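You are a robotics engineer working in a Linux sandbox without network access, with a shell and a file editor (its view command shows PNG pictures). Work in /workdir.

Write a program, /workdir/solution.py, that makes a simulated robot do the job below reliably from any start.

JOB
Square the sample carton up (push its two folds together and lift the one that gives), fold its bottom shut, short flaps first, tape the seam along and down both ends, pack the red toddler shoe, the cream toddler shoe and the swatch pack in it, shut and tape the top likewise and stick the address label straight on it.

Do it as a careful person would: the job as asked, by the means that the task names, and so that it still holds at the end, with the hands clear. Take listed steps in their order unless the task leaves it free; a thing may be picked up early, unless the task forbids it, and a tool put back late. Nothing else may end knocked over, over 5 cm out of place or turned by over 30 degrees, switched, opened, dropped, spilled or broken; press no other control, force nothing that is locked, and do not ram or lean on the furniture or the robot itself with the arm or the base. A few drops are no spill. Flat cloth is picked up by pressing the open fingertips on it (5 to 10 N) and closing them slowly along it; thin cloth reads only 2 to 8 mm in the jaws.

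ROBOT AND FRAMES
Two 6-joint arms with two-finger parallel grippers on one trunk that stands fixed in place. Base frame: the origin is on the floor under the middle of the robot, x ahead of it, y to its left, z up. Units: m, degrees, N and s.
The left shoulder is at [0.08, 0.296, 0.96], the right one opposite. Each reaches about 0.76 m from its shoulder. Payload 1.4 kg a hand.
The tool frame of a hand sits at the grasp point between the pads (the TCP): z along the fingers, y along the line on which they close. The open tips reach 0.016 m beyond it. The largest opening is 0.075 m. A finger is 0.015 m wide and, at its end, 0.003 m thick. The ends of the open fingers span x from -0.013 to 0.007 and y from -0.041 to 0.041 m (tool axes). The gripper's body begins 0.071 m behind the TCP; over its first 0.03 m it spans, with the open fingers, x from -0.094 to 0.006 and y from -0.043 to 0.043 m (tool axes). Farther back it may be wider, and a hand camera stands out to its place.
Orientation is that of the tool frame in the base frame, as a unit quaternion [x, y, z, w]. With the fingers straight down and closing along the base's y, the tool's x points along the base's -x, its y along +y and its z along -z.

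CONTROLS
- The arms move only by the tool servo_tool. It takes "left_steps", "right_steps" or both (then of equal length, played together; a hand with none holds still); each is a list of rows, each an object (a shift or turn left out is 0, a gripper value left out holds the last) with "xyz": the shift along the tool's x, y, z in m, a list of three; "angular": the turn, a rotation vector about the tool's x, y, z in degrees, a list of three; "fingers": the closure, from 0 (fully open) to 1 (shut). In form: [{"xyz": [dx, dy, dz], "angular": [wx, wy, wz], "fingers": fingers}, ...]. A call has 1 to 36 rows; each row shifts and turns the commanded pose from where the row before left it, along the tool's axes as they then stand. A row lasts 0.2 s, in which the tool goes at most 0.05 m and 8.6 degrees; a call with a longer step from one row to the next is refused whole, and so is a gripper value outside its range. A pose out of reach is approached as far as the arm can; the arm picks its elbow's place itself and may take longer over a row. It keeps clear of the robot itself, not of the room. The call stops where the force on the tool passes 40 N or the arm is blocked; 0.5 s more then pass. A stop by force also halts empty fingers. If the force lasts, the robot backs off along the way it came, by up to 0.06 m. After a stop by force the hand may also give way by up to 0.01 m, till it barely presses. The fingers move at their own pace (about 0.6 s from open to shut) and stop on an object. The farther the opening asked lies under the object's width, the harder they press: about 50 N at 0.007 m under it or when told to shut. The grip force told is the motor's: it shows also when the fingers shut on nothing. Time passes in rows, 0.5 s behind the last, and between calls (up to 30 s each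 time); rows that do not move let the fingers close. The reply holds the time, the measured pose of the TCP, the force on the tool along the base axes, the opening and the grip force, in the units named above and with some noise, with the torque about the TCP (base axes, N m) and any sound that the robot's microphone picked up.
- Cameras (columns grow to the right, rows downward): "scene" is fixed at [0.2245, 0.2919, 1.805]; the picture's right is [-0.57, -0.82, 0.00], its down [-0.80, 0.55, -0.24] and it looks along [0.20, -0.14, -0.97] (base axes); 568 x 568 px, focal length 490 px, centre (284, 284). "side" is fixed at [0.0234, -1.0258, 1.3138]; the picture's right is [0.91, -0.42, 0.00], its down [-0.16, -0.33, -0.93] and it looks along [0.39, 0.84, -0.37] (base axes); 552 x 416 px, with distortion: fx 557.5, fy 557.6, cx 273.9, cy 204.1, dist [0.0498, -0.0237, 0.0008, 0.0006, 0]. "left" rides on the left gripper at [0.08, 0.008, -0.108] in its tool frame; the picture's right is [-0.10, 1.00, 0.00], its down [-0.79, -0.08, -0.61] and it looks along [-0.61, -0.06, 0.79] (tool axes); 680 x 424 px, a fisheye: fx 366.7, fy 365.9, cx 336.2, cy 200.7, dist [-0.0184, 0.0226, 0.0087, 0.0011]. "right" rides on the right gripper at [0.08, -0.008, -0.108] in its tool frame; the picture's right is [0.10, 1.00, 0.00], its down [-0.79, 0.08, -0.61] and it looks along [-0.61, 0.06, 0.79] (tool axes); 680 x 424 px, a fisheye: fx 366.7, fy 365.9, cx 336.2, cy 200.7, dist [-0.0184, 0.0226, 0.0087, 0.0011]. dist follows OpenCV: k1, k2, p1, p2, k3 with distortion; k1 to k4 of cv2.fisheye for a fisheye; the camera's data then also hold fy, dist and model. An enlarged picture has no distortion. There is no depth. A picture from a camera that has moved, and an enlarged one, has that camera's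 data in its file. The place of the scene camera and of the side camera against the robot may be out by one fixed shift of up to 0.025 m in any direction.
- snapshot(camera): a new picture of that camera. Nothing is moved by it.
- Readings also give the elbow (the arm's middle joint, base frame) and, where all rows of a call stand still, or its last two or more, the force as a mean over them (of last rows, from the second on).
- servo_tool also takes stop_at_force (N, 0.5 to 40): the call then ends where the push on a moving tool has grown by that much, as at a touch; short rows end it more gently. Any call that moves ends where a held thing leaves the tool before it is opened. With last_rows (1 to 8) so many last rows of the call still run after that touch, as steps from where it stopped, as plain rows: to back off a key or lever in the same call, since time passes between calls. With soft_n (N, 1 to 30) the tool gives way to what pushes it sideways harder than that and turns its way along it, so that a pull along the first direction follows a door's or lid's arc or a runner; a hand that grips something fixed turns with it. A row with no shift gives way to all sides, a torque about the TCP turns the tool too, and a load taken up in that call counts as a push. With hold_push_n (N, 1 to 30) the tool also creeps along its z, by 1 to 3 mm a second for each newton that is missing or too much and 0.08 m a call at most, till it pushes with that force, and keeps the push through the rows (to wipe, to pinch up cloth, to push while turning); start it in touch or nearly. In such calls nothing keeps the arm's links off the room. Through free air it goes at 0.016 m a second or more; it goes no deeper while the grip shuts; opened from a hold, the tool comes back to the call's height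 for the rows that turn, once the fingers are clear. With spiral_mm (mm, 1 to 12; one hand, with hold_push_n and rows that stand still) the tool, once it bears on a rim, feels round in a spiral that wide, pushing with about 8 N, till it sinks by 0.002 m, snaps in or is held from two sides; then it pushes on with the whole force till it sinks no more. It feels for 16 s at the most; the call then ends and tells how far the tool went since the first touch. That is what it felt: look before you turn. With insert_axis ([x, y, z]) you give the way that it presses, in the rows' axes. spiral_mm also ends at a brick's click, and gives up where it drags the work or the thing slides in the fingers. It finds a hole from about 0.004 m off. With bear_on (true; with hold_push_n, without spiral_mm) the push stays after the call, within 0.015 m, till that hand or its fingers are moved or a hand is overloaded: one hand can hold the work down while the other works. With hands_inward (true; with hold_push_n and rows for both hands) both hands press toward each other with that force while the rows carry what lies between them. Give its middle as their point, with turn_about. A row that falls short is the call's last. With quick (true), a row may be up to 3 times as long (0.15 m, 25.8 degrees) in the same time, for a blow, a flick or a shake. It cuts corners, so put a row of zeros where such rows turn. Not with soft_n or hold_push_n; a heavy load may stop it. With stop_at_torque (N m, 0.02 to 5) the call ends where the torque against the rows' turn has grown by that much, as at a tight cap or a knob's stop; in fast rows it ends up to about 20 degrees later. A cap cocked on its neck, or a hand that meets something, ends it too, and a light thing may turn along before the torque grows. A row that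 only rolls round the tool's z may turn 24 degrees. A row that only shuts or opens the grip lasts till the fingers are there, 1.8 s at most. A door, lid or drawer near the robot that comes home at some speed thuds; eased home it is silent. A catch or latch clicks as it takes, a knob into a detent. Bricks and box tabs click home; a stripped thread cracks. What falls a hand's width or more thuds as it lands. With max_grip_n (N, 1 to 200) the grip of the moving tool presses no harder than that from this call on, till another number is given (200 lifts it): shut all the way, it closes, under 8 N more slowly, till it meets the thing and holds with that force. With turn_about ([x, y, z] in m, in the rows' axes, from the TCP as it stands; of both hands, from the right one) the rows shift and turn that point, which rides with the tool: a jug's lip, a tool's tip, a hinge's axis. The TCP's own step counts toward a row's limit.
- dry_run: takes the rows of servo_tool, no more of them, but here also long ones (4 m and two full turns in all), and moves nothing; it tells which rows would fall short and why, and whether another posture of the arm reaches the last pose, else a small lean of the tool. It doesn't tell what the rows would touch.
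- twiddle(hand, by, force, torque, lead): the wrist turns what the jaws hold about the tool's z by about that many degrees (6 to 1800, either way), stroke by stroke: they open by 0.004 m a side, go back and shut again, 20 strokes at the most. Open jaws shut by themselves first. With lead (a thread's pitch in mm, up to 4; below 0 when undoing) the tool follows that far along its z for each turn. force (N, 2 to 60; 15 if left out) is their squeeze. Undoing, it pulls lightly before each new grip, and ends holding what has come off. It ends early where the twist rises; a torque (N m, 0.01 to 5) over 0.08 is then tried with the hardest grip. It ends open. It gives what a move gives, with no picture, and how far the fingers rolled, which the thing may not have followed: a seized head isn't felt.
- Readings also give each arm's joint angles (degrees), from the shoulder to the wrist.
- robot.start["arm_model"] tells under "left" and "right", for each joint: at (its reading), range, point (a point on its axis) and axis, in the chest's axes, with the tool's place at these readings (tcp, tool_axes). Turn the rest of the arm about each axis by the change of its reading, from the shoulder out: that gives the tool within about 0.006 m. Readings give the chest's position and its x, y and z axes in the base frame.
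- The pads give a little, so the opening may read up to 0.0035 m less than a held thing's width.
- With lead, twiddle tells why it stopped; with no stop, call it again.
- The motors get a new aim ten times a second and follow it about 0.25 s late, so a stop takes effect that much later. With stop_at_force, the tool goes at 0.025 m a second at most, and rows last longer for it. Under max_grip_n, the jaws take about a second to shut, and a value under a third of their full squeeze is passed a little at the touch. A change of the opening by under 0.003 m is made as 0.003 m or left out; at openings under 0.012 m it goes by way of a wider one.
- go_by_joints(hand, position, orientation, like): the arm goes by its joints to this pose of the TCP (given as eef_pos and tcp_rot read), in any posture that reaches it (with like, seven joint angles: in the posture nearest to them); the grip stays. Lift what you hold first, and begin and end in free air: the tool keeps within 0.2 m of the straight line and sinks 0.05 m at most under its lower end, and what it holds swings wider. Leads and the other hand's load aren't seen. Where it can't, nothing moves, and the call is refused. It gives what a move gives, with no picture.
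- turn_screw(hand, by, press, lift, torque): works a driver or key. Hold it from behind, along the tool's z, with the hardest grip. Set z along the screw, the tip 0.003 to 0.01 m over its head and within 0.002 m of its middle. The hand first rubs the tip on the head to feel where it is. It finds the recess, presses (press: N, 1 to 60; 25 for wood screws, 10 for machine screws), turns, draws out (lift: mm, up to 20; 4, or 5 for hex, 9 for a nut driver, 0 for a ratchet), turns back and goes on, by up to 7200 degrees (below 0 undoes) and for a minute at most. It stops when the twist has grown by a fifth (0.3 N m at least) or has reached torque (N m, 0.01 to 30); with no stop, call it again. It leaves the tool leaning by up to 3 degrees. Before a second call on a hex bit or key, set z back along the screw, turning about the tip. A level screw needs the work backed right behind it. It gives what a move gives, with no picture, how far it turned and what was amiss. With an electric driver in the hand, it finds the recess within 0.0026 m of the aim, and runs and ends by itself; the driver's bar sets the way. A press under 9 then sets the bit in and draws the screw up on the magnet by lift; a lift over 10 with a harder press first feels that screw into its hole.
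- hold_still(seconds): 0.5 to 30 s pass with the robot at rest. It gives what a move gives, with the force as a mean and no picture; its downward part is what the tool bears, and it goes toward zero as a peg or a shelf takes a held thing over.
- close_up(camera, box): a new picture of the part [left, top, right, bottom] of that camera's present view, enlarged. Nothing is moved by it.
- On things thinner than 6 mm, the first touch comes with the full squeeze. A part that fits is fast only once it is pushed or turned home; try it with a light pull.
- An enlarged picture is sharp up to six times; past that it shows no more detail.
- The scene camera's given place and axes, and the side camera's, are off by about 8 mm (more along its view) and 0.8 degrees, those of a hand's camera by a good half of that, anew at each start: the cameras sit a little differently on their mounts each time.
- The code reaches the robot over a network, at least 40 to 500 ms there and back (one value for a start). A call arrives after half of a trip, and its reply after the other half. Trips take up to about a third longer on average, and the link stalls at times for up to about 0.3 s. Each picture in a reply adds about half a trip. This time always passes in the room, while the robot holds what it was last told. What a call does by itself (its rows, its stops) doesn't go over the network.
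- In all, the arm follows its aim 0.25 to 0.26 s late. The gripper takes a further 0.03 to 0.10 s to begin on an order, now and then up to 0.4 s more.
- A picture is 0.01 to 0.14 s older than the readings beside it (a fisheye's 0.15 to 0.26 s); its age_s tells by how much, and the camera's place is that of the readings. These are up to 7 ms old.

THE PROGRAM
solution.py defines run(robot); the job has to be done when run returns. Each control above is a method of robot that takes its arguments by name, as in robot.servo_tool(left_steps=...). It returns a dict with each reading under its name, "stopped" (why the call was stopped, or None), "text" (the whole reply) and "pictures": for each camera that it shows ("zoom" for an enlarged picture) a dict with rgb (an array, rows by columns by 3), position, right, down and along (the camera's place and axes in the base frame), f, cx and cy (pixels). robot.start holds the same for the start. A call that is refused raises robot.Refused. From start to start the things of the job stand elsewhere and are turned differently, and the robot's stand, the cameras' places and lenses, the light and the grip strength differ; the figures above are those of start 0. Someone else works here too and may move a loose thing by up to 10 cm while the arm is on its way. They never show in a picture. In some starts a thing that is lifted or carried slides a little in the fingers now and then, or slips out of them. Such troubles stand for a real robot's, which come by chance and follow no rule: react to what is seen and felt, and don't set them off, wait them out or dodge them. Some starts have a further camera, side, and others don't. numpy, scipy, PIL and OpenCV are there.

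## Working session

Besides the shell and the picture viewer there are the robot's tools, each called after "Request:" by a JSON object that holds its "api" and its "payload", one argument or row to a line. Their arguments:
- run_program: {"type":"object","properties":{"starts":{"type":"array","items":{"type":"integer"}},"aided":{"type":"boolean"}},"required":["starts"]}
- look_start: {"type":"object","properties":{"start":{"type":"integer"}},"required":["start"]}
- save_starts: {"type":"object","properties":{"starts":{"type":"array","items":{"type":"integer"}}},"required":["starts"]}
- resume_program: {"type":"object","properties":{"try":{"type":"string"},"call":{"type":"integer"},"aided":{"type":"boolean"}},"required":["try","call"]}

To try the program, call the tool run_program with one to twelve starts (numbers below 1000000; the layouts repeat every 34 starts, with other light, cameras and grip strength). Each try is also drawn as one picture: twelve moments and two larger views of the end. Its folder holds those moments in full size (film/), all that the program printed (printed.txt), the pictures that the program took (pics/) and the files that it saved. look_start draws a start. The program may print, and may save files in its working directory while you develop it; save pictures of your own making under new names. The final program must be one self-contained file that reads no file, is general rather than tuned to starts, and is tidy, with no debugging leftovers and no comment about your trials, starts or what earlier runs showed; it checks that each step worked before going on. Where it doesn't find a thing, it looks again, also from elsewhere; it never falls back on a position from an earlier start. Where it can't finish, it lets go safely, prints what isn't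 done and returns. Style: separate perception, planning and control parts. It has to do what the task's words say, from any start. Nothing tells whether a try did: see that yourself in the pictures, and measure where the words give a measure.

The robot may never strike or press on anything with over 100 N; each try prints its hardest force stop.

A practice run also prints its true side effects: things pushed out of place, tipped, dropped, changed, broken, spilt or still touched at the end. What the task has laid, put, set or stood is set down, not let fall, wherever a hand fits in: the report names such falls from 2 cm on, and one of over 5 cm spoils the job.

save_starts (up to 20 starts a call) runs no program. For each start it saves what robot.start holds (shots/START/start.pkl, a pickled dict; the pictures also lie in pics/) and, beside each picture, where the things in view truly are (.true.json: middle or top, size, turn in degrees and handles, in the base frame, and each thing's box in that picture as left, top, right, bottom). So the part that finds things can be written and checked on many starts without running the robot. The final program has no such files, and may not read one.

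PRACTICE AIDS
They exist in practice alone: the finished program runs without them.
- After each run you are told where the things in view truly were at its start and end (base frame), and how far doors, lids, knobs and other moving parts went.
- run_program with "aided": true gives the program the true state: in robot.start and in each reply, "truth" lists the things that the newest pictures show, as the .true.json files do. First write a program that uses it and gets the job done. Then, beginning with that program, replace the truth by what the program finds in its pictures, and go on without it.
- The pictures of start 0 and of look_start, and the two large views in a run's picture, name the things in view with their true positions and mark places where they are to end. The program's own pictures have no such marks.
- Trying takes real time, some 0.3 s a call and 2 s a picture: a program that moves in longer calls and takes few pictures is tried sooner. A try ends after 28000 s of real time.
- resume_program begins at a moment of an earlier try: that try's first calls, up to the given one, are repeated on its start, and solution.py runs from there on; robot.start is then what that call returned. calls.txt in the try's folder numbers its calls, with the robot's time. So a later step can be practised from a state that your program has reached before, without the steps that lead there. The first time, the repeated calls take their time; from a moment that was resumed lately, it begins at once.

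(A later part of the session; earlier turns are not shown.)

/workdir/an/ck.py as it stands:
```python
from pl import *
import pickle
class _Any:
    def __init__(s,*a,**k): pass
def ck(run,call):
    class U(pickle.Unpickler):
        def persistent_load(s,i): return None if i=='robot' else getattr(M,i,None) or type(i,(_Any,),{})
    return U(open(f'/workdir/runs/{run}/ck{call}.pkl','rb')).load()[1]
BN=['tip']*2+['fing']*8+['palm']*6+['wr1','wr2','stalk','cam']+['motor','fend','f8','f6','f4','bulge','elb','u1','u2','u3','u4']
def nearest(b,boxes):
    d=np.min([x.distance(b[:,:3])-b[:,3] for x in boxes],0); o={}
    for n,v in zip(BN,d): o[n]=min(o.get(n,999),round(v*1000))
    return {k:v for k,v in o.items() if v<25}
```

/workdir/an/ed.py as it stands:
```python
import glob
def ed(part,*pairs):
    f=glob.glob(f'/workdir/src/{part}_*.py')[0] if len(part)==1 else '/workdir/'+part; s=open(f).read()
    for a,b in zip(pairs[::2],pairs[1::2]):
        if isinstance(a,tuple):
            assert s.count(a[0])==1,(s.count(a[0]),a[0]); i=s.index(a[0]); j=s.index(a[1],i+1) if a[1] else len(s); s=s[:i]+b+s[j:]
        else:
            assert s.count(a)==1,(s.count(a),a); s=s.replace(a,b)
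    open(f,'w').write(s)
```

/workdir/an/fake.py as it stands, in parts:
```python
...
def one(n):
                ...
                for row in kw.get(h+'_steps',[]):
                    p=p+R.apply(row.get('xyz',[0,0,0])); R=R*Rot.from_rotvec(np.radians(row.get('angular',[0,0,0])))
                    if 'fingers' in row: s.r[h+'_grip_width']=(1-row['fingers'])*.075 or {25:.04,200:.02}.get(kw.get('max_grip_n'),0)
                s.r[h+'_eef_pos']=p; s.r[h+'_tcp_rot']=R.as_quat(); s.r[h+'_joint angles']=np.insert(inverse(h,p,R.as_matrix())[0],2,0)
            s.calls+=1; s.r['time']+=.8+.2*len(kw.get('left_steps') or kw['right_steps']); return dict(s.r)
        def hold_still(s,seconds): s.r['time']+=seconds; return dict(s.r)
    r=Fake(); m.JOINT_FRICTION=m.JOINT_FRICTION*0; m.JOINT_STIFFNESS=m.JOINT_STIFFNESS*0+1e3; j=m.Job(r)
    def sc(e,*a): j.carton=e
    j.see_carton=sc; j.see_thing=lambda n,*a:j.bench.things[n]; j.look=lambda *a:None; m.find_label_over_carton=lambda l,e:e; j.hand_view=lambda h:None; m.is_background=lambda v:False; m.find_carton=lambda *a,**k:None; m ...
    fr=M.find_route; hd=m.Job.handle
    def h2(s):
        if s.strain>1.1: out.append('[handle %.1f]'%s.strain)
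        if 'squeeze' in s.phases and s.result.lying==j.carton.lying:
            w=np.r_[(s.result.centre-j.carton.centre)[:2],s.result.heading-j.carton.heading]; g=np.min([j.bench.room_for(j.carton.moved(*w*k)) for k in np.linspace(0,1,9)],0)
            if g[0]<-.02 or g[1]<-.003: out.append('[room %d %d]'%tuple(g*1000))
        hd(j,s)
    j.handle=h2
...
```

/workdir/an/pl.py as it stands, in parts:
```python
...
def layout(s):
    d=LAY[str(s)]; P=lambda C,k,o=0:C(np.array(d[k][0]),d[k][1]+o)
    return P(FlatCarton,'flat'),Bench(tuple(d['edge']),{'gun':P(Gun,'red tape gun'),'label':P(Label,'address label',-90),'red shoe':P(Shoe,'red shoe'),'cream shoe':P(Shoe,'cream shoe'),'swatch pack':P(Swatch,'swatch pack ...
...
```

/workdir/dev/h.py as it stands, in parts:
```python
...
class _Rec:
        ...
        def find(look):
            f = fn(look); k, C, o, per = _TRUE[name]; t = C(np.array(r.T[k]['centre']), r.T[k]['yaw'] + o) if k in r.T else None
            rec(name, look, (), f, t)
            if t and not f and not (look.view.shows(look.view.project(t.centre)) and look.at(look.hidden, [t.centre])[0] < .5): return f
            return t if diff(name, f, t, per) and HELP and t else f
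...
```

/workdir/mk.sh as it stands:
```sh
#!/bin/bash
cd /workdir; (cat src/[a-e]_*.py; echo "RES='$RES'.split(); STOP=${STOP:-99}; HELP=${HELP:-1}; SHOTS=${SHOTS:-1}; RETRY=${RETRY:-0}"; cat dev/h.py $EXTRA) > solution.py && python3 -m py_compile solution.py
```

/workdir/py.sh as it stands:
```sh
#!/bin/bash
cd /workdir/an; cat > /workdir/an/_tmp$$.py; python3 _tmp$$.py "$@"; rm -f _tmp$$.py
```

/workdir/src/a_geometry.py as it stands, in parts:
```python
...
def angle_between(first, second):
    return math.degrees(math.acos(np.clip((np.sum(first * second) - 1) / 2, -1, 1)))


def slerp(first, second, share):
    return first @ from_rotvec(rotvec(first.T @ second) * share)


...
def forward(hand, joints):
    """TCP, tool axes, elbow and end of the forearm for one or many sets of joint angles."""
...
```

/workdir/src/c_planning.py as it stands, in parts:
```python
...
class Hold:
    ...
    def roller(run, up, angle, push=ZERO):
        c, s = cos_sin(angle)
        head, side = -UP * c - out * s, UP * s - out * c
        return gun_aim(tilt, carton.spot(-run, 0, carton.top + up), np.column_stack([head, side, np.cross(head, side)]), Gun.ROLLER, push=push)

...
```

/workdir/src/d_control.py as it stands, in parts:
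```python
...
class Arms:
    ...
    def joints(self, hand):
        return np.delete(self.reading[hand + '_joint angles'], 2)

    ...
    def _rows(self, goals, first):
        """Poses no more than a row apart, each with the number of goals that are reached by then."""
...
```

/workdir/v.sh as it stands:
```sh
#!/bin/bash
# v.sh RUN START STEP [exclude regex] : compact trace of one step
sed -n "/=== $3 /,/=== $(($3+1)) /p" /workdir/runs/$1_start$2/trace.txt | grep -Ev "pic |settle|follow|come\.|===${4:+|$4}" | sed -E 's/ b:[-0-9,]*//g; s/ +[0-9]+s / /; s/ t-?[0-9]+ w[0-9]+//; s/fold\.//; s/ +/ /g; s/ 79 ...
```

```bash
cd /workdir && ./py.sh <<'E'
from ed import ed
ed('d', ('''                trust = self.doubt[hand] / (self.doubt[hand] + 1)''', '    def _rows('), '''                self._reckon(hand, *forward(hand, commands[-1] + self.joints(hand) - expected)[:2])
        return None

    def _reckon(self, hand, tcp, axes):
        """Draws the command, which is known only as a sum of rows, toward the one that the readings point to."""
        old_tcp, old_axes = self.command[hand]
        off = max(np.linalg.norm(tcp - old_tcp) / 0.02, angle_between(old_axes, axes) / 6)
        doubt = self.doubt[hand] + 3 * (off > 0.5)
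        trust = doubt / (doubt + 1) / max(off, 1)
        self.command[hand], self.doubt[hand] = (old_tcp + (tcp - old_tcp) * trust, slerp(old_axes, axes, trust)), doubt * (1 - trust)

''', '''max_grip_n=force)
''', '''max_grip_n=force)
        self.doubt[hand] += 9 * ('out of reach' in self.reading['text'])
''')
E
sed -i "s/j.holds=lambda \*a:True/j.holds=lambda *a:True; j.long_flap_angles=lambda:j.carton.upper[1:]/" an/fake.py
cd an && python3 legs.py '05[156]' | cut -c1-200 | head -70; cat legs.py
```

```text
55:70:125 top 69 0/0,0 leg 68 3/2,2 z-17 r r rr . r r r . .
55:70:226 top 68 1/1,0 leg 68 4/3,2 z-10 r r rr . r r . r .
51:71:542 top 70 1/-1,-1 leg 68 4/0,-1 z-16 r rr rr . r r r Sr r
56:69:265 top 68 -6/-1,-2 leg 69 1/1,0 z-10 r rr r . r r . r .
51:71:476 top 70 2/-1,-1 leg 69 5/0,-1 z-15 r rr rr . r r r Sr r
55:93:566 top 71 -4/-4,-1 leg 69 5/-1,-2 z-29 . . . . . . r r r
55:93:525 top 72 -14/-8,-2 leg 69 -6/-5,-1 z-23 . . . . . . . r r
55:76:281 top 71 -14/0,-1 leg 69 -9/2,2 z-17 r . S r r r . r .
56:75:186 top 71 10/2,0 leg 69 16/5,1 z-19 r rr rr . . . . . .
56:75:283 top 70 0/-1,-1 leg 69 7/1,1 z-13 r r rr . r r . r .
55:93:467 top 72 -18/-9,-2 leg 69 -9/-6,-2 z-27 . . . . . . . r r
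55:76:104 top 71 -6/0,0 leg 70 -1/1,0 z-22 r rr rr . r . r . .
55:76:225 top 70 -10/0,0 leg 70 -6/1,0 z-19 r r Sr . r . r . .
55:76:943 top 73 -23/-4,-2 leg 70 -18/-1,-1 z-22 . . . . . . . . .
51:73:105 top 70 14/2,1 leg 70 19/5,1 z-11 . rr rr . . . . . . . . . . . . . .
55:76:1002 top 73 -24/-4,-2 leg 70 -21/-2,-1 z-25 . . . . . . . . .
55:76:120 top 71 -20/-5,-2 leg 70 -15/-3,-1 z-20 . . . . . . . . .
55:76:240 top 71 -24/-5,-2 leg 70 -21/-3,-1 z-18 . . . . . . . . .
56:75:200 top 72 -6/-3,-3 leg 70 3/0,0 z-19 r rr rr . r . . r .
55:76:927 top 72 -8/0,0 leg 70 -5/2,0 z-22 r rr rr . r . r Sr r
55:76:986 top 73 -9/0,0 leg 70 -4/3,0 z-23 r r Srr . r . r Sr r
55:93:509 top 71 -2/-4,-1 leg 70 7/-1,-2 z-24 . . . . . . . r r
56:76:595 top 75 -11/0,-1 leg 70 -6/2,1 z-17 r rr rr . r r r Sr r
56:76:458 top 76 -21/-4,-4 leg 70 -19/-3,0 z-25 . . . . . . . . .
56:76:153 top 73 -18/0,-1 leg 70 -15/1,2 z-16 r . S . r r . r .
55:76:570 top 72 -6/0,0 leg 70 -1/2,0 z-20 r rr rr . r . r Sr r
56:76:218 top 73 -10/-1,-1 leg 70 -9/0,0 z-21 . . r r r . r . .
55:76:586 top 73 -19/-4,-2 leg 70 -15/-2,-1 z-23 . . . . . . . . .
55:76:628 top 72 -5/0,0 leg 70 0/2,0 z-23 r rr rr . r . r Sr r
55:76:809 top 72 -5/1,0 leg 70 -2/3,1 z-22 r rr rr . r . r Sr r
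55:76:688 top 72 -2/0,0 leg 71 -1/2,1 z-21 r rr rr . r . r Sr r
55:76:867 top 72 -5/0,0 leg 71 0/3,0 z-26 r rr rr . r . r Sr r
55:93:410 top 73 -13/-10,-2 leg 71 -8/-7,-1 z-23 . . . . . . . r r
51:68:442 top 71 2/-1,0 leg 71 6/0,-1 z-19 r r rr . r r r Sr r
55:93:451 top 72 -2/-4,-1 leg 71 3/-1,-1 z-23 . . . . . . . r r
51:68:506 top 71 4/0,0 leg 71 7/1,0 z-9 r r rr . r r . r Sr
55:70:437 top 72 4/0,-1 leg 71 7/1,0 z-22 r r rr . r . r Sr r
55:70:453 top 74 -12/-5,-3 leg 71 -7/-3,-1 z-17 . . . . r r r Sr r
55:76:824 top 72 -24/-4,-2 leg 71 -18/-1,0 z-20 . . . . . . . . .
55:76:745 top 72 -7/0,0 leg 71 -2/2,0 z-19 r rr rr . r r r Sr r
55:76:644 top 72 -19/-4,-2 leg 71 -15/-2,-1 z-21 . . . . . . . . .
55:76:883 top 72 -19/-3,-2 leg 71 -14/-1,-1 z-20 . . . . . . . . .
55:76:703 top 72 -19/-4,-2 leg 71 -17/-3,-1 z-19 . . . . . . . . .
56:93:421 top 72 4/-3,-1 leg 71 7/0,0 z-17 r rr rr . r r r Sr r
51:73:564 top 72 1/-2,-1 leg 71 5/0,0 z-14 r rr rr . r r . rSr r
56:76:442 top 75 -6/0,0 leg 71 -4/2,0 z-21 r rr rr . Sr . r Sr r
56:76:515 top 75 -6/1,0 leg 71 -5/2,0 z-19 r rr rr . r . r Sr r
56:93:491 top 72 3/-2,-1 leg 71 6/0,1 z-18 r rr rr . r r . rSr r
56:76:474 top 74 -6/0,0 leg 71 -4/2,1 z-21 r rr rr . r . r Sr r
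51:73:512 top 72 13/3,1 leg 71 15/4,1 z-18 r rr rr r . . . . . . Sr . . . . . .
55:93:395 top 72 0/-5,-1 leg 71 7/-2,-1 z-26 . . . . . . . r r
56:68:411 top 74 0/0,0 leg 71 3/1,1 z-21 r rr rr . r . r Sr r
51:83:119 top 71 3/-2,-1 leg 72 10/0,-1 z-17 r r rr . r r r . .
56:68:426 top 74 0/0,0 leg 72 4/2,1 z-9 r rr rr . r r . r Sr
56:76:530 top 74 -8/0,-1 leg 72 -5/2,1 z-10 r rr rr . r r . r Sr
51:72:466 top 73 0/-1,-2 leg 72 4/0,-1 z-17 r rr rr r . r r Sr r
51:73:444 top 71 1/-1,0 leg 72 6/0,-1 z-14 r r rr . r r . rSr r
56:68:490 top 75 0/0,0 leg 72 2/1,1 z-20 r rr rr . r . r Sr r
56:68:506 top 75 2/0,0 leg 72 4/2,1 z-17 r rr rr r r r r Sr r
51:72:403 top 73 -3/-1,-1 leg 73 2/0,-1 z-15 r rr rr . r r r Sr r
91 [68.9328 70.5712 72.169 ]
"""per strip: gun angle from the vertical, lateral offset and yaw on the seam and on the leg; sounds per call"""
from pl import *
import re,glob
H={}; exec(open('../dev/h.py').read().split('def _true_carton')[1].split('def _mm')[0].join(['def _true_carton','']),M.__dict__,H)
R=[]
for d in sorted(glob.glob('../runs/%s_start*'%sys.argv[1])):
    L=load(d[8:]); c0=L[0][1]['call']; tr=[l for l in open(d+'/trace.txt') if re.search(r'roll\.',l)]
    T={};C=[];c=None
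    for e in L:
        t=names(e[2].get('truth')); T.update(t); c=H['_true_carton'](T,set(t)) or c; C.append(c)
    S=[]
    for l in tr:
        i=int(l.split()[0])
        if 'PRESS' in l: S.append([])
        g=names(L[i-c0][2].get('truth')).get('red tape gun'); c=C[i-c0]; h=wrap(heading_of(c[2][:,0])+90,180)-90
        snd=''.join({'rip':'r','snap':'S'}.get(w,'') for w in l.split()) or '.'
        if g:
            a=90-(math.degrees(math.asin(min(1,np.diff(g['foot_top_z'])[0]/.3315)))-22.15); dy=wrap(g['yaw']-h,180); cs=cos_sin(a)
            S[-1].append((i,a,(g['centre']-c[1])@yaw(h)[:,1]*1000+dy*2,dy,g['tilt']-90,snd,(g['centre'][2]-.141*cs[0]-.05*cs[1]-c[1][2]-.0523)*1000))
        else: S[-1].append((i,0,0,0,0,snd,0))
    for s in S:
        if len(s)>8: R.append((s[6][1],'%s:%s:%d top %d %d/%d,%d leg %d %d/%d,%d z%d %s'%(d[9:11],d[17:],s[0][0],*s[2][1:5],*s[6][1:5],s[4][6],' '.join(x[5] for x in s))))
for _,l in sorted(R):
    if len(sys.argv)>2 or 'S' in l or l.split(' z')[1].count('r')<8: print(l)
print(len(R),np.percentile([r[0] for r in R],(10,50,90)))
```

```bash
cd /workdir && ./py.sh <<'E'
from ed import ed
ed('c', "roller(wall + 0.012, -0.01, leg_angle), roller(wall, -0.01, leg_angle)]", "roller(wall + 0.012, -0.005, leg_angle), roller(wall, -0.005, leg_angle)]",
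 "[roller(wall, -0.01, leg_angle, -out * 8)]", "[roller(wall, -0.005, leg_angle, -out * 8)]",
 "(0.023, 0.036, 0.049, 0.062)", "(0.018, 0.031, 0.044, 0.057)", "roller(wall, -0.062, leg_angle)", "roller(wall, -0.057, leg_angle)",
 "roller(wall + 0.02, -0.06, leg_angle)", "roller(wall + 0.02, -0.057, leg_angle)")
ed('e', "(droop, 0.005 - higher)", "(droop, higher + 0.006)", "return heard.split('snap')[0].count('rip')", "return heard[heard.find('rip'):].split('snap')[0].count('rip')")
E
cd an && timeout 550 python3 fake.py 1 2 5 6 7 15
```

```text
1 cpu 27 calls 357 t 1237 9: [room -37 48] [room -37 51] [room -27 48]
2 cpu 30 calls 354 t 1231 3: [strain 1.1] 5: [room -27 73] [room -26 73] 9: [room -44 20] [room -44 20] [room -30 20]
5 cpu 26 calls 333 t 1178 3: [strain 1.0] 5: [room -20 68] [room -20 69] 9: [room -45 24] [room -45 25] [room -32 24]
6 cpu 33 calls 353 t 1234 
7 cpu 26 calls 347 t 1211 5: [room -30 114] [room -31 114] 8: [high swa 1.06] 9: [room -28 108] [room -28 110]
15 cpu 52 calls 366 t 1276 15: [strain 1.0]
```

```bash
cd /workdir && cat > dev/x_uneven.py <<'E'
_plf = plan_long_flaps
def plan_long_flaps(carton, bench, movable=False):
    s = _plf(carton, bench, movable); h = 'left' if bench.things['gun'].centre[0] > _XG else 'right'
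    s.phases['work'][h] = s.phases['work'][h][:5]; s.phases['ease'][h] = s.phases['work'][h][1::-1]; s.phases['go'][h] = s.phases['come'][h][::-1]
    return s
E
./py.sh <<'E'
from ck import *
for n in (9,10,11,12): print(n, layout(n)[1].things['gun'].centre)
E
```

```text
9 [0.4902 0.1417 0.78  ]
10 [0.408 0.106 0.769]
11 [0.468 0.16  0.769]
12 [0.428 0.179 0.769]
```

```bash
cd /workdir && echo "_XG=0.45" >> dev/x_uneven.py && EXTRA=dev/x_uneven.py STOP=6 HELP=0 SHOTS=0 RETRY=1 ./mk.sh
```

```text
(no output)
```

Request:
{"api": "run_program", "payload": {
  "starts": [77,78,79,80],
  "aided": true
}}

```text
start 77: the program ran to its end; ended at 329 s after 116 calls; force stops 0; side effects: parcel front bottom is still touched; picture: runs/057_start77/film.png
truly, at the start (base frame, m): toddler shoe middle [0.387, 0.256, 0.762], turned -6.0 degrees; sample carton inside top [0.429, -0.037, 0.828], turned -111.0 degrees; toddler shoe middle [0.562, 0.296, 0.763], turned -11.0 degrees; swatch pack middle [0.367, 0.369, 0.752], turned -173.0 degrees; address label middle [0.35, -0.445, 0.815], turned -98.0 degrees; label feeder middle [0.376, -0.448, 0.777], turned -98.0 degrees; sample carton left bottom flap middle [0.399, 0.012, 0.749], turned to 0.0 degrees (shut 90.0, open 0.0); red tape gun middle [0.465, 0.132, 0.769], turned 8.0 degrees; sample carton front bottom flap middle [0.383, -0.019, 0.742], turned to 0.0 degrees (shut 90.0, open 0.0); sample carton left wall middle [0.483, -0.02, 0.749], turned to 2.0 degrees (shut 90.0, open 0.0); sample carton right wall middle [0.397, -0.244, 0.745], turned to 2.0 degrees (shut 90.0, open 0.0); sample carton right bottom flap middle [0.313, -0.212, 0.745], turned to -0.0 degrees (shut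 90.0, open 0.0); sample carton back wall middle [0.41, -0.211, 0.752], turned to 178.0 degrees (shut 90.0, open 0.0); sample carton back bottom flap middle [0.322, -0.178, 0.752], turned to 0.0 degrees (shut 90.0, open 0.0); sample carton right top flap middle [0.481, -0.276, 0.745], turned to -0.0 degrees (shut 90.0, open 0.0); sample carton left top flap middle [0.567, -0.052, 0.749], turned to 0.0 degrees (shut 90.0, open 0.0)
truly, at the end (base frame, m): sample carton middle [0.301, -0.103, 0.876], turned -114.0 degrees; toddler shoe middle [0.387, 0.256, 0.762], turned -6.0 degrees; sample carton inside top [0.38, -0.138, 0.921], turned -114.0 degrees; toddler shoe middle [0.562, 0.296, 0.763], turned -11.0 degrees; swatch pack middle [0.367, 0.369, 0.752], turned -173.0 degrees; address label middle [0.35, -0.445, 0.815], turned -98.0 degrees; sample carton front bottom flap middle [0.34, -0.12, 0.931], turned to 85.1 degrees (shut 90.0, open 0.0); sample carton left bottom flap middle [0.413, -0.066, 0.917], turned to 98.7 degrees (shut 90.0, open 0.0); sample carton left wall middle [0.43, -0.027, 0.876], turned to 89.9 degrees (shut 90.0, open 0.0); sample carton right bottom flap middle [0.348, -0.21, 0.918], turned to 97.4 degrees (shut 90.0, open 0.0); sample carton back bottom flap middle [0.45, -0.169, 0.969], turned to 13.9 degrees (shut 90.0, open 0.0); sample carton back wall middle [0.459, -0.174, 0.876], turned to 90.1 degrees (shut 90.0, open 0.0); sample carton front top flap middle [0.304, -0.104, 0.783], turned to 4.1 degrees (shut 90.0, open 0.0); sample carton right wall middle [0.33, -0.249, 0.876], turned to 89.9 degrees (shut 90.0, open 0.0); sample carton left top flap middle [0.43, -0.027, 0.786], turned to -0.0 degrees (shut 90.0, open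 0.0); sample carton back top flap middle [0.459, -0.174, 0.783], turned to 0.7 degrees (shut 90.0, open 0.0)
truly, parts that move: sample carton left bottom flap turns from 90 (shut) to 0 (open) degrees: 0 at the start, 0 to 161.7 on the way, 98.7 at the end; sample carton front bottom flap turns from 90 (shut) to 0 (open) degrees: 0 at the start, 0 to 90.7 on the way, 85.1 at the end; sample carton left wall turns from 90 (shut) to 0 (open) degrees: 2 at the start, 2 to 135 on the way, 89.9 at the end; sample carton right wall turns from 90 (shut) to 0 (open) degrees: 2 at the start, 2 to 135 on the way, 89.9 at the end; sample carton right bottom flap turns from 90 (shut) to 0 (open) degrees: -0 at the start, -0 to 159.6 on the way, 97.4 at the end; sample carton back wall turns from 90 (shut) to 0 (open) degrees: 178 at the start, 45 to 178 on the way, 90.1 at the end; sample carton back bottom flap turns from 90 (shut) to 0 (open) degrees: 0 at the start, -3.4 to 29.5 on the way, 13.9 at the end; sample carton right top flap turns from 90 (shut) to 0 (open) degrees: -0 at the start, -0 to -0 on the way, 0 at the end
Trying again: a long flap stands up again.
Trying again: a flap does not go down.
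Trying again: a flap does not go down.
FAILED 4 fold the long bottom flaps Trouble('a flap does not go down')

start 78: the program ran to its end; ended at 236 s after 88 calls; force stops 3, the hardest at 51 N; side effects: parcel label feed is still touched; picture: runs/057_start78/film.png
truly, at the start (base frame, m): toddler shoe middle [0.318, 0.299, 0.762], turned 175.0 degrees; sample carton inside top [0.302, -0.075, 0.828], turned -97.0 degrees; toddler shoe middle [0.48, 0.311, 0.763], turned 55.0 degrees; swatch pack middle [0.625, 0.227, 0.752], turned 16.0 degrees; address label middle [0.284, -0.442, 0.815], turned -93.0 degrees; sample carton left wall middle [0.35, -0.045, 0.749], turned to 2.0 degrees (shut 90.0, open 0.0); sample carton left bottom flap middle [0.261, -0.035, 0.749], turned to 0.0 degrees (shut 90.0, open 0.0); sample carton front bottom flap middle [0.253, -0.07, 0.742], turned to 0.0 degrees (shut 90.0, open 0.0); sample carton back wall middle [0.327, -0.249, 0.752], turned to 178.0 degrees (shut 90.0, open 0.0); sample carton left top flap middle [0.439, -0.056, 0.749], turned to 0.0 degrees (shut 90.0, open 0.0); sample carton back bottom flap middle [0.234, -0.238, 0.752], turned to 0.0 degrees (shut 90.0, open 0.0); sample carton front top flap middle [0.439, -0.091, 0.742], turned to 0.0 degrees (shut 90.0, open 0.0); sample carton right wall middle [0.323, -0.284, 0.745], turned to 2.0 degrees (shut 90.0, open 0.0); sample carton back top flap middle [0.42, -0.26, 0.752], turned to 0.0 degrees (shut 90.0, open 0.0); sample carton right bottom flap middle [0.233, -0.274, 0.745], turned to -0.0 degrees (shut 90.0, open 0.0); red tape gun middle [0.408, 0.106, 0.769], turned 4.0 degrees
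truly, at the end (base frame, m): sample carton middle [0.412, -0.088, 0.742], turned -115.0 degrees; toddler shoe middle [0.318, 0.299, 0.762], turned 175.0 degrees; sample carton inside top [0.371, -0.069, 0.829], turned -115.0 degrees; toddler shoe middle [0.48, 0.311, 0.763], turned 55.0 degrees; swatch pack middle [0.625, 0.227, 0.752], turned 16.0 degrees; address label middle [0.284, -0.442, 0.815], turned -93.0 degrees; sample carton right wall middle [0.326, -0.274, 0.745], turned to 2.0 degrees (shut 90.0, open 0.0); label feeder middle [0.31, -0.443, 0.777], turned -93.0 degrees; sample carton left wall middle [0.426, -0.056, 0.749], turned to 2.0 degrees (shut 90.0, open 0.0); red tape gun middle [0.419, 0.142, 0.769], turned 0.0 degrees; sample carton back wall middle [0.341, -0.242, 0.752], turned to 178.0 degrees (shut 90.0, open 0.0); sample carton right bottom flap middle [0.244, -0.237, 0.745], turned to 0.1 degrees (shut 90.0, open 0.0); sample carton left top flap middle [0.508, -0.094, 0.749], turned to -0.7 degrees (shut 90.0, open 0.0); sample carton left bottom flap middle [0.345, -0.019, 0.748], turned to 0.3 degrees (shut 90.0, open 0.0); sample carton back bottom flap middle [0.256, -0.203, 0.752], turned to -0.0 degrees (shut 90.0, open 0.0); sample carton back top flap middle [0.426, -0.281, 0.752], turned to -0.0 degrees (shut 90.0, open 0.0)
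truly, parts that move: sample carton left wall turns from 90 (shut) to 0 (open) degrees: 2 at the start, 2 to 2 on the way, 2 at the end; sample carton left bottom flap turns from 90 (shut) to 0 (open) degrees: 0 at the start, 0 to 0.4 on the way, 0.3 at the end; sample carton front bottom flap turns from 90 (shut) to 0 (open) degrees: 0 at the start, 0 to 0 on the way, -0 at the end; sample carton back wall turns from 90 (shut) to 0 (open) degrees: 178 at the start, 178 to 178 on the way, 178 at the end; sample carton left top flap turns from 90 (shut) to 0 (open) degrees: 0 at the start, -0.7 to 0 on the way, -0.7 at the end; sample carton back bottom flap turns from 90 (shut) to 0 (open) degrees: 0 at the start, 0 to 0 on the way, -0 at the end; sample carton front top flap turns from 90 (shut) to 0 (open) degrees: 0 at the start, 0 to 0.4 on the way, 0.4 at the end; sample carton right wall turns from 90 (shut) to 0 (open) degrees: 2 at the start, 2 to 2 on the way, 2 at the end
Trying again: stopped in row 10 (right hand): the force on the tool passed its limit at 40 N (the readings are from after the stop); the commanded pose is now the measured one.
Trying again: the carton is not square.
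Trying again: stopped in row 3 (right hand): the force on the tool passed its limit at 51 N (the readings are from after the stop); the commanded pose is now the measured one.
FAILED 1 square the carton up Blocked('stopped in row 3 (right hand): the force on the tool passed its limit at 49 N (the readings are from after the stop); the commanded pose is now the measured one')

start 79: the program ran to its end; ended at 323 s after 105 calls; force stops 1, the hardest at 43 N; side effects: none; picture: runs/057_start79/film.png
truly, at the start (base frame, m): toddler shoe middle [0.376, 0.325, 0.762], turned -4.0 degrees; sample carton inside top [0.426, -0.021, 0.828], turned -99.0 degrees; toddler shoe middle [0.399, 0.449, 0.763], turned 105.0 degrees; swatch pack middle [0.597, 0.436, 0.752], turned 135.0 degrees; address label middle [0.497, -0.405, 0.815], turned -115.0 degrees; label feeder middle [0.521, -0.416, 0.777], turned -115.0 degrees; sample carton right bottom flap middle [0.35, -0.217, 0.745], turned to -0.0 degrees (shut 90.0, open 0.0); sample carton back bottom flap middle [0.352, -0.182, 0.752], turned to 0.0 degrees (shut 90.0, open 0.0); red tape gun middle [0.468, 0.16, 0.769], turned 14.0 degrees; sample carton left bottom flap middle [0.387, 0.02, 0.749], turned to 0.0 degrees (shut 90.0, open 0.0); sample carton back wall middle [0.444, -0.196, 0.752], turned to 178.0 degrees (shut 90.0, open 0.0); sample carton front bottom flap middle [0.378, -0.014, 0.742], turned to 0.0 degrees (shut 90.0, open 0.0); sample carton left wall middle [0.476, 0.006, 0.749], turned to 2.0 degrees (shut 90.0, open 0.0); sample carton back top flap middle [0.537, -0.21, 0.752], turned to 0.0 degrees (shut 90.0, open 0.0); sample carton left top flap middle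 [0.565, -0.007, 0.749], turned to 0.0 degrees (shut 90.0, open 0.0); cream jar middle [0.301, -0.808, 0.763], turned -92.0 degrees
truly, at the end (base frame, m): sample carton middle [0.457, -0.05, 0.742], turned -70.0 degrees; toddler shoe middle [0.376, 0.325, 0.762], turned -4.0 degrees; sample carton inside top [0.415, -0.066, 0.828], turned -70.0 degrees; toddler shoe middle [0.399, 0.449, 0.763], turned 105.0 degrees; swatch pack middle [0.597, 0.436, 0.752], turned 135.0 degrees; address label middle [0.497, -0.405, 0.815], turned -115.0 degrees; red tape gun middle [0.467, 0.168, 0.769], turned 13.0 degrees; sample carton left wall middle [0.445, -0.017, 0.749], turned to 2.0 degrees (shut 90.0, open 0.0); sample carton back wall middle [0.515, -0.21, 0.752], turned to 178.0 degrees (shut 90.0, open 0.0); sample carton left top flap middle [0.53, 0.013, 0.749], turned to 0.0 degrees (shut 90.0, open 0.0); sample carton back top flap middle [0.603, -0.179, 0.751], turned to 0.3 degrees (shut 90.0, open 0.0); sample carton left bottom flap middle [0.361, -0.048, 0.749], turned to 0.1 degrees (shut 90.0, open 0.0); sample carton right bottom flap middle [0.442, -0.274, 0.745], turned to -0.0 degrees (shut 90.0, open 0.0); sample carton back bottom flap middle [0.426, -0.242, 0.751], turned to 0.4 degrees (shut 90.0, open 0.0); label feeder middle [0.521, -0.416, 0.777], turned -115.0 degrees; sample carton front top flap middle [0.546, -0.019, 0.742], turned to 0.2 degrees (shut 90.0, open 0.0)
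truly, parts that move: sample carton right bottom flap turns from 90 (shut) to 0 (open) degrees: -0 at the start, -0.1 to -0 on the way, -0 at the end; sample carton back bottom flap turns from 90 (shut) to 0 (open) degrees: 0 at the start, 0 to 0.4 on the way, 0.4 at the end; sample carton left bottom flap turns from 90 (shut) to 0 (open) degrees: 0 at the start, 0 to 0.4 on the way, 0.1 at the end; sample carton back wall turns from 90 (shut) to 0 (open) degrees: 178 at the start, 177.9 to 178 on the way, 178 at the end; sample carton front bottom flap turns from 90 (shut) to 0 (open) degrees: 0 at the start, 0 to 0.2 on the way, 0.1 at the end; sample carton left wall turns from 90 (shut) to 0 (open) degrees: 2 at the start, 2 to 2.1 on the way, 2 at the end; sample carton back top flap turns from 90 (shut) to 0 (open) degrees: 0 at the start, 0 to 0.3 on the way, 0.3 at the end; sample carton left top flap turns from 90 (shut) to 0 (open) degrees: 0 at the start, 0 to 0.3 on the way, 0 at the end
Trying again: the carton is not square.
Trying again: the carton is not square.
Trying again: stopped in row 24 (left hand): the force on the tool passed its limit at 43 N (the readings are from after the stop); the commanded pose is now the measured one.
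FAILED 1 square the carton up Trouble('the carton is not square')

start 80: the program ran to its end; ended at 684 s after 239 calls; force stops 0; side effects: none; picture: runs/057_start80/film.png
truly, at the start (base frame, m): sample carton middle [0.399, -0.018, 0.742], turned -79.0 degrees; toddler shoe middle [0.435, 0.33, 0.762], turned 5.0 degrees; sample carton inside top [0.356, -0.027, 0.828], turned -79.0 degrees; toddler shoe middle [0.308, 0.409, 0.763], turned 174.0 degrees; swatch pack middle [0.657, 0.311, 0.752], turned 22.0 degrees; address label middle [0.512, -0.409, 0.815], turned -92.0 degrees; red tape gun middle [0.428, 0.179, 0.769], turned 13.0 degrees; sample carton left wall middle [0.393, 0.016, 0.749], turned to 2.0 degrees (shut 90.0, open 0.0); sample carton left bottom flap middle [0.304, -0.001, 0.749], turned to 0.0 degrees (shut 90.0, open 0.0); sample carton right bottom flap middle [0.35, -0.237, 0.745], turned to -0.0 degrees (shut 90.0, open 0.0); sample carton left top flap middle [0.481, 0.033, 0.749], turned to 0.0 degrees (shut 90.0, open 0.0); label feeder middle [0.538, -0.41, 0.777], turned -92.0 degrees; sample carton back bottom flap middle [0.34, -0.203, 0.752], turned to 0.0 degrees (shut 90.0, open 0.0); sample carton front bottom flap middle [0.307, -0.036, 0.742], turned to 0.0 degrees (shut 90.0, open 0.0); sample carton front top flap middle [0.492, -0.001, 0.742], turned to 0.0 degrees (shut 90.0, open 0.0); sample carton back wall middle [0.432, -0.185, 0.752], turned to 178.0 degrees (shut 90.0, open 0.0)
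truly, at the end (base frame, m): sample carton middle [0.484, -0.146, 0.876], turned 85.0 degrees; toddler shoe middle [0.435, 0.33, 0.762], turned 5.0 degrees; sample carton inside top [0.398, -0.138, 0.921], turned 85.0 degrees; toddler shoe middle [0.308, 0.409, 0.763], turned 174.0 degrees; swatch pack middle [0.657, 0.311, 0.752], turned 22.0 degrees; address label middle [0.512, -0.409, 0.815], turned -92.0 degrees; sample carton left bottom flap middle [0.391, -0.216, 0.919], turned to 95.3 degrees (shut 90.0, open 0.0); sample carton left wall middle [0.387, -0.259, 0.876], turned to 89.2 degrees (shut 90.0, open 0.0); sample carton front bottom flap middle [0.441, -0.142, 0.927], turned to 90.5 degrees (shut 90.0, open 0.0); sample carton back bottom flap middle [0.354, -0.132, 0.927], turned to 90.6 degrees (shut 90.0, open 0.0); red tape gun middle [0.449, 0.175, 0.769], turned 11.0 degrees; sample carton right wall middle [0.408, -0.016, 0.876], turned to 89.2 degrees (shut 90.0, open 0.0); sample carton back wall middle [0.311, -0.129, 0.876], turned to 90.8 degrees (shut 90.0, open 0.0); sample carton right top flap middle [0.408, -0.016, 0.786], turned to -0.0 degrees (shut 90.0, open 0.0); sample carton right bottom flap middle [0.404, -0.059, 0.917], turned to 97.8 degrees (shut 90.0, open 0.0); sample carton left top flap middle [0.387, -0.259, 0.786], turned to -0.0 degrees (shut 90.0, open 0.0)
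truly, parts that move: sample carton left wall turns from 90 (shut) to 0 (open) degrees: 2 at the start, 2 to 135 on the way, 89.2 at the end; sample carton left bottom flap turns from 90 (shut) to 0 (open) degrees: 0 at the start, 0 to 154.7 on the way, 95.3 at the end; sample carton right bottom flap turns from 90 (shut) to 0 (open) degrees: -0 at the start, -0 to 160.5 on the way, 97.8 at the end; sample carton left top flap turns from 90 (shut) to 0 (open) degrees: 0 at the start, 0 to 0 on the way, -0 at the end; sample carton back bottom flap turns from 90 (shut) to 0 (open) degrees: 0 at the start, -4.1 to 90.7 on the way, 90.6 at the end; sample carton front bottom flap turns from 90 (shut) to 0 (open) degrees: 0 at the start, 0 to 90.6 on the way, 90.5 at the end; sample carton front top flap turns from 90 (shut) to 0 (open) degrees: 0 at the start, -2.3 to 16.6 on the way, 6.8 at the end; sample carton back wall turns from 90 (shut) to 0 (open) degrees: 178 at the start, 45 to 178 on the way, 90.8 at the end
Trying again: a long flap stands up again.
done 682.9
```

```bash
cd /workdir; W=120 ./v.sh 057 78 1 | head -70; grep CAL runs/057_start7[89]/trace.txt
```

```text
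 35 drag.PRESS l[1 -2 0]f3 r[1 -1 -3]f3 c[336 -165 747] h-96 t:0,0,-,0 
 36 drag l[13 0 0]f3 r[4 2 -3]f3 c[337 -165 747] h-96 
 37 drag l[17 -2 1]f3 r[11 3 -2]f3 c[345 -162 747] h-100 
 38 drag l[18 -3 1]f3 r[16 4 -2]f3 c[355 -161 747] h-104 
 39 drag l[19 -4 1]f3 r[20 5 -2]f3 c[364 -159 747] h-107 
 40 drag l[18 -4 1]f3 r[21 6 -3]f3 c[374 -157 747] h-110 
 41 drag l[15 -3 1]f3 r[22 7 -3]f3 c[385 -154 747] h-113 t:0,0,0,0 
 42 drag l[13 -2 1]f3 r[24 7 -2]f3 
 43 drag l[12 0 0]f3 r[25 8 -2]f3 
 44 drag l[10 1 1]f3 r[25 9 -2]f3 
 45 drag l[4 1 7] r[0 3 1] 
 SEE carton 0.1s [393 -155] -113.5 err [8 -1] -0.1 
 PLAN strain 1.01
!! Trying again: stopped in row 10 (right hand): the force on the tool passed its limit at 40 N (the readings are from a
 50 draw_back.let_go l[1 -1 1] r[0 2 -2] t:0,0,-,- 
 SEE carton 0.4s [393 -155] -113.5 err [8 -1] -0.1 
 PLAN strain 0.99
 57 square l[4 -2 0]f2 r[-4 -5 -8]f2 c[385 -155 747] h-113 t:0,0,-,0 
 58 square l[-4 -4 -3]f6 r[-7 -3 -4]f6 c[388 -154 748] h-113 
 59 square l[-2 1 -2]f10 r[-17 4 -4]f10 c[393 -156 759] h-111 
 60 square l[0 3 -2]f16 r[-18 3 -4]f16 c[393 -156 760] h-111 
 61 square l[-3 -6 -2]f12 r[-10 10 0]f12 c[396 -144 788] h-111 t:0,0,0,- 
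 62 square l[-5 -11 -3] r[-1 7 3] c[387 -143 748] h-114 
 63 square l[-3 -8 -2] r[-5 6 1] t:0,0,0,0 
 64 square.ERECT l[-2 6 -11]f1 r[-8 -4 7]f1 c[376 -165 747] h-114 
 65 square.BEAR r[-7 -4 9]f3 
 66 square.YIELD l[0 -5 11] t:0,0,-,0 
 67 square.OVERBEND r[-6 7 7]f1 t:0,0,0,0 
 69 square.OVERBEND r[-4 1 7]f1 t:-,0,0,0 
 70 square.OVERBEND.GO r[-3 1 2] t:0,0,-,0 
 SEE carton 0.4s [385 -166] -114.5 err [8 -1] 0.1 
!! Trying again: the carton is not square.
 72 draw_back.let_go l[0 -1 -1] r[0 -1 2] 
 SEE carton 0.1s [384 -166] -114.6 err [8 -1] 0.0 
 PLAN strain 1.40
 79 square l[0 0 0] r[0 0 0] t:0,0,-,- 
!! Trying again: stopped in row 3 (right hand): the force on the tool passed its limit at 51 N (the readings are from af
 80 draw_back.let_go l[3 0 4] r[1 -1 1] 
 SEE carton 0.3s [385 -166] -114.6 err [8 -1] -0.0 
 PLAN strain 1.38
 87 square l[0 0 0] r[0 0 0] 
TROUBLE stopped in row 3 (right hand): the force on the tool passed its limit at 49 N (the readings are from after the s
!! FAILED 1 square the carton up Blocked('stopped in row 3 (right hand): the force on the tool passed its limit at 49 N 
runs/057_start78/trace.txt:   CAL 0.97 [5 -4 3] {'left': (array([-0.7, -0.1,  0.8, -2.4, -1.8, -0.6]), '[0 3 1]'), 'right': (array([-0.3, -0.3, -0.3, -2. , -0.8, -0.4]), '[-2 -2 0]')} None
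runs/057_start79/trace.txt:   CAL 0.95 [2 -6 -2] {'left': (array([-1.2, -0.1,  0.7,  2.1, -0.9,  1.2]), '[4 1 -1]'), 'right': (array([-0.1, -0.2,  0.3, -1.2, -0.7,  1.2]), '[-5 0 2]')} None
```

```bash
cd /workdir && W=120 ./v.sh 057 79 1 | head -50; sed -n 255,343p src/c_planning.py
```

```text
 36 drag.PRESS l[-3 -2 -2]f3 r[1 2 -3]f3 c[457 -112 747] h-98 t:0,-,0,0 
 37 drag l[-8 1 -1]f3 r[8 1 -4]f3 c[456 -111 747] h-96 
 38 drag l[-9 -4 0]f3 r[15 -2 -4]f3 c[454 -105 747] h-90 
 39 drag l[-8 -6 0]f3 r[16 -1 -4]f3 c[454 -107 747] h-82 
 40 drag l[-10 -8 0]f3 r[18 -1 -4]f3 c[454 -107 747] h-77 
 41 drag l[-8 -6 -1]f3 r[15 -2 -4]f3 c[454 -108 747] h-69 
 42 drag l[-9 -4 -1]f3 r[15 3 -4]f3 c[454 -112 747] h-65 
 43 drag l[-9 -2 0]f3 r[14 6 -4]f3 c[454 -112 747] h-64 
 44 drag l[-10 0 -1]f3 r[13 8 -5]f3 
 45 drag l[-10 2 0]f3 r[11 11 -5]f3 
 46 drag l[-1 -2 6] r[1 3 5] 
 SEE carton 0.1s [450 -108] -64.2 
 PLAN strain 0.21
 52 square l[3 -4 1]f2 r[3 0 -3]f2 t:0,-,-,- 
 53 square l[-3 4 -4]f6 r[1 4 -3]f6 c[458 -120 747] h-64 t:0,-,0,- 
 54 square l[-1 0 -1]f10 r[5 -1 4]f10 c[458 -119 755] h-64 
 55 square l[-3 1 -1]f16 r[5 -4 2]f16 
 56 square l[-1 -2 -1]f12 r[-6 8 5]f12 c[462 -110 785] h-65 t:0,-,-,0 
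 57 square l[3 -6 2] r[0 1 0] c[461 -113 748] h-65 
 58 square l[2 0 3] r[2 0 -1] c[462 -114 747] h-65 
 59 square.ERECT l[-11 11 -19]f1 r[4 -7 13]f1 c[473 -131 748] h-66 t:0,-,0,0 
 60 square.BEAR r[5 -6 15]f3 
 61 square.YIELD l[0 0 -1] t:0,-,-,0 
 62 square.OVERBEND r[2 0 4]f1 t:0,-,0,0 
 64 square.OVERBEND r[6 -3 10]f1 t:-,-,0,0 
 65 square.OVERBEND.GO r[0 0 4] t:0,-,-,0 
 SEE carton 0.4s [471 -130] -66.0 err [-2 1] 0.4 shear -89 
!! Trying again: the carton is not square.
 67 draw_back.let_go l[-1 0 -1] r[2 0 1] t:-,-,-,0 
 SEE carton 0.1s [471 -130] -65.9 shear -93 
 74 square.ERECT l[-18 15 -18]f1 r[3 -7 10]f1 c[475 -131 747] h-66 t:0,-,0,0 
 75 square.BEAR r[4 -6 11]f3 
 76 square.YIELD l[-3 3 5] t:0,-,-,0 
 77 square.OVERBEND r[0 1 -1]f1 t:0,-,0,0 
 79 square.OVERBEND r[2 -3 5]f1 t:0,-,-,0 
 80 square.OVERBEND.GO r[-1 2 -5] 
 SEE carton 0.5s [473 -130] -66.6 err [-2 1] 0.4 shear -91 
!! Trying again: the carton is not square.
 82 draw_back.let_go l[-1 1 6] r[1 0 -1] 
 SEE carton 0.1s [473 -130] -66.5 shear -91 
 89 square.ERECT l[0 0 0] r[0 0 0] c[482 -130 747] h-69 t:0,-,0,0 
!! Trying again: stopped in row 24 (left hand): the force on the tool passed its limit at 43 N (the readings are from af
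 90 draw_back.let_go l[-1 0 4] r[0 1 4] c[483 -130 747] h-69 t:0,-,0,- 
 SEE carton 0.4s [481 -129] -68.9 shear -91 
 97 square.ERECT l[-15 13 -15]f1 r[4 -8 17]f1 c[486 -130 747] h-70 t:0,-,0,0 
 98 square.BEAR r[5 -7 18]f3 
 99 square.YIELD l[-3 1 7] t:0,-,-,0 
100 square.OVERBEND r[2 0 4]f1 t:0,-,0,0 
102 square.OVERBEND r[4 -4 12]f1 t:0,-,-,0 
103 square.OVERBEND.GO r[-1 1 -1] 
              for name, angle in (('pitch', pitch), ('lean', lean), ('roll', roll))}
    return tune(build, Placed(flat.centre, -90), bench, distance=(0.24, 0.32, 0.36), apart=(0, 0.04, 0.12), nearer=(-0.06, 0, 0.1), **angles)


# --- The flat carton ---

def plan_drag(flat, bench, goal):
    """Two fingertips press on the flat carton and slide it toward the goal."""
    def build(flat, share, line, apart, nearer, pitch, lean):
        def state(part):
            return flat.moved(*(goal.centre - flat.centre)[:2] * part * share, (goal.heading - flat.heading) * part * share)

        def aim(hand, part, height, force):
            grip = Placed(state(part).centre, line + state(part).heading - state(0.5).heading)
            axes = hand_axes(Placed(ZERO, -90), hand, pitch, lean)
            return Aim(grip.spot(-SIDE[hand] * apart, -nearer, TABLE + height), axes, push=-UP * force)

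        phases = {'come': both(aim, (0, 0.1, 0), (0, 0.025, 0)),
                  'press': both(aim, (0, 0.011, 0), (0, 0.011, 3)),
                  'pull': both(aim, *[(min(part / 6, 1), 0.011, 3) for part in range(1, 10)]),
                  'go': both(aim, (1, 0.1, 0))}
        return Stroke(phases, result=state(1))

    return tune(build, flat, bench, share=(0.3, 1, 1, 3), line=(-130, -90, -50), apart=(0.07, 0.11, 0.115),
                nearer=(-0.02, 0, 0.02), pitch=(-10, 10, 35), lean=(0, 15, 35))


def plan_square(flat, bench, movable=False):
    """The left tip stops the fold that stays down; the right one lifts the other and takes the tube past square."""
    face = np.array([0, 0.008, -0.016])

    def build(flat, pitch, lean, across, slide):
        along = flat.along

        def aim(hand, x, z, lean, push=ZERO, at=TIPS):
            axes = turn(flat.across, -SIDE[hand] * lean) @ hand_axes(flat, hand, pitch)
            return Aim(flat.spot(x - flat.HALF, across, TABLE + z), axes, push=push, at=at)

        def pair(*rows):
            return {'left': [left for left, _ in rows], 'right': [right for _, right in rows]}

        def beside(z, push=ZERO):
            return aim('left', -0.011, z, 0, push), aim('right', 0.425, z, 0, push)

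        def squeeze(force, z, up):
            return aim('left', 0.005, 0, lean, along * force - UP * 2), aim('right', 0.418, z, 0, UP * up - along * force)

        def rise(angle, force, inward=0, outward=lean, at=TIPS):
            c, s = cos_sin(angle)
            push = (along + UP * WIDTH * s / (LENGTH + WIDTH * c)) * force
            shift, climb = (slide * min(angle - 55, 35) / 35, 0.015) if at is face and angle >= 55 else (0, 0)
            x, z = (0.242, 0.007) if at is face else (0.246, -0.004)
            return (aim('left', 0.005 + shift + climb * c / s, climb, outward, push),
                    aim('right', x + shift + WIDTH * c, z + WIDTH * s, -inward, -push, at))

        def over(angle, inward, press, pull=1.1):
            c, s = cos_sin(angle + 2)
            push = (UP * c - along * s) * pull - (along * c + UP * s) * press
            return aim('right', 0.242 + slide + WIDTH * c, 0.007 + WIDTH * s, -inward, push, face)

        back = over(110, 15, 0, 0)
        away = aim('left', slide - 0.17, 0.16, 20)
        phases = {
            'come': pair(beside(0.13), beside(0.07), beside(0.045), beside(0.015)),
            'touch': pair(beside(0, -UP * 2)),
            'close': pair(squeeze(6, 0, -2)),
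            'lift': pair(squeeze(10, 0, 0), squeeze(10, 0.02, 2)),
            'press': pair(*[squeeze(force, 0.02, 1) for force in (16, 20, 24, 28)]),
            'raise': pair(rise(14, 22), rise(20, 17), rise(30, 12)),
            'open': pair(rise(42, 7), rise(55, 3), rise(70, 2), rise(80, 1.5), *[rise(angle, 0) for angle in (60, 40, 25, 15)]),
            'regrip': {'left': [aim('left', -0.001, 0, lean)],
                       'right': [rise(15, 0)[1].shifted(along * 0.015), rise(20, 0, at=face)[1].shifted(along * 0.016)]},
            'erect': pair(*[rise(*row, at=face) for row in ((22, 3), (35, 2.5), (48, 2), (55, 1.5, 5), (65, 1.5, 12),
                                                            (78, 1.5, 22, 28), (90, 1.5, 32, 35), (97, 1.5, 35, 38))]),
            'bear': {'right': [over(95, 35, 3)]},
            'yield': {'left': [aim('left', slide - 0.025, 0.04, 38), away]},
            'overbend': {'right': [over(110, 35, 2), over(125, 30, 1.5), over(140, 20, 1), over(150, 15, 0.5)]},
            'ease': {'right': [over(140, 15, 0), over(125, 15, 0), over(110, 15, 0)]},
            'go': {'right': [back.shifted(UP * 0.07 + along * 0.03)]}}
        landing = np.array([(*path[2].point, 0.012) for path in phases['come'].values()])[:, None]
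        return Stroke(phases, bench.things['gun'].boxes(), bare=0, snug=0.014, gaps=gap_to_boxes(landing, bench.boxes()),
                      result=Carton(flat.spot(LENGTH / 2 + slide - flat.HALF, 0, TABLE), flat.heading, lying=True))

    return tune(build, flat, bench, movable, ['gun'], pitch=(0, 10, 32, 2), lean=(21, 24, 27, 2), across=(-0.025, 0, 0.025),
                slide=(0.09, 0.12, 0.13))


# --- Moving the squared carton ---
```

```bash
cd /workdir && for d in runs/05[67]_start*; do echo "$d $(sed -n '/=== 1 /,/=== 2 /p' $d/trace.txt | grep -E '^ *[0-9]+ +[0-9]+s square  ' | head -6 | sed -E 's/^ *[0-9]+ +[0-9]+s square +//; s/ b:.*//; s/c\[-?[0-9]+ -?[0-9]+ ([0-9]+)\] h-?[0-9]+ t-?[0-9]+/z\1/; s/\]f[0-9]+ r/]r/' | sed -n '2,5p' | tr '\n' '|')"; done
```

```text
runs/056_start68 l[2 3 -4]r[4 0 -2]f6 z748 w2|l[2 2 -1]r[-6 -3 -1]f10 z757 w2|l[3 3 -1]r[-6 -5 -1]f16 z757 w2|l[0 3 -3]r[-2 0 0]f12 z788 w30|
runs/056_start69 l[5 0 -3]r[6 1 -2]f6 z747 w2|l[4 0 -1]r[-12 2 -6]f10 z759 w2|l[7 2 -1]r[-12 0 -6]f16 z759 w2|l[5 1 -2]r[-13 0 -7]f12 z790 w33|
runs/056_start70 l[0 8 -1]r[4 2 -2]f6 z747 w2|l[-1 2 0]r[3 -2 1]f10 z755 w2|l[-1 4 -1]r[3 -5 0]f16 z756 w2|l[-2 3 -2]r[3 0 1]f12 z787 w30|
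runs/056_start74 l[0 -4 0]r[3 -2 0]f6 z747 w2|l[0 2 -2]r[-7 -2 -5]f10 z759 w2|l[0 3 -2]r[-8 -3 -5]f16 z760 w2|l[0 2 -2]r[-12 -3 -6]f12 z790 w33|
runs/056_start75 l[4 5 -3]r[2 4 -3]f6 z748 w2|l[3 1 -2]r[-4 -3 0]f10 z757 w2|l[3 4 -2]r[-3 -6 -2]f16 z757 w2|l[2 3 -3]r[-1 -2 -1]f12 z788 w31|
runs/056_start76 l[-1 0 -4]r[5 -2 0]f6 z748 w2|l[-2 1 -1]r[0 -3 1]f10 z757 w2|l[-1 2 -1]r[0 -4 -1]f16 z757 w2|l[-1 1 -2]r[1 -1 0]f12 z788 w31|
runs/056_start83 l[0 -3 -4]r[1 0 -4]f6 z747 w2|l[-2 0 -1]r[5 -4 0]f10 z757 w2|l[-4 1 -2]r[6 -6 0]f16 z757 w2|l[-5 0 -2]r[7 0 0]f12 z787 w30|
runs/056_start93 l[1 0 -4]r[0 0 -2]f6 z747 w2|l[2 1 -1]r[-1 -3 -2]f10 z758 w2|l[1 3 -3]r[-2 -5 -4]f16 z759 w2|l[-1 2 -3]r[-4 -3 -4]f12 z790 w32|
runs/057_start77 l[1 -3 1]r[4 -4 -2]f6 z747 w2|l[3 1 0]r[-3 -2 -3]f10 z758 w2|l[3 4 -1]r[-4 -4 -3]f16 z758 w2|l[2 1 -2]r[-3 -2 -4]f12 z789 w32|
runs/057_start78 l[-4 -4 -3]r[-7 -3 -4]f6 z748 w2|l[-2 1 -2]r[-17 4 -4]f10 z759 w2|l[0 3 -2]r[-18 3 -4]f16 z760 w2|l[-3 -6 -2]r[-10 10 0]f12 z788 w2|
runs/057_start79 l[-3 4 -4]r[1 4 -3]f6 z747 w2|l[-1 0 -1]r[5 -1 4]f10 z755 w2|l[-3 1 -1]r[5 -4 2]f16 z755 w2|l[-1 -2 -1]r[-6 8 5]f12 z785 w2|
runs/057_start80 l[1 1 -3]r[4 1 0]f6 z747 w2|l[2 1 0]r[2 -2 -2]f10 z757 w2|l[1 3 -2]r[3 -4 -2]f16 z757 w2|l[1 3 -1]r[1 -1 -3]f12 z788 w31|
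```

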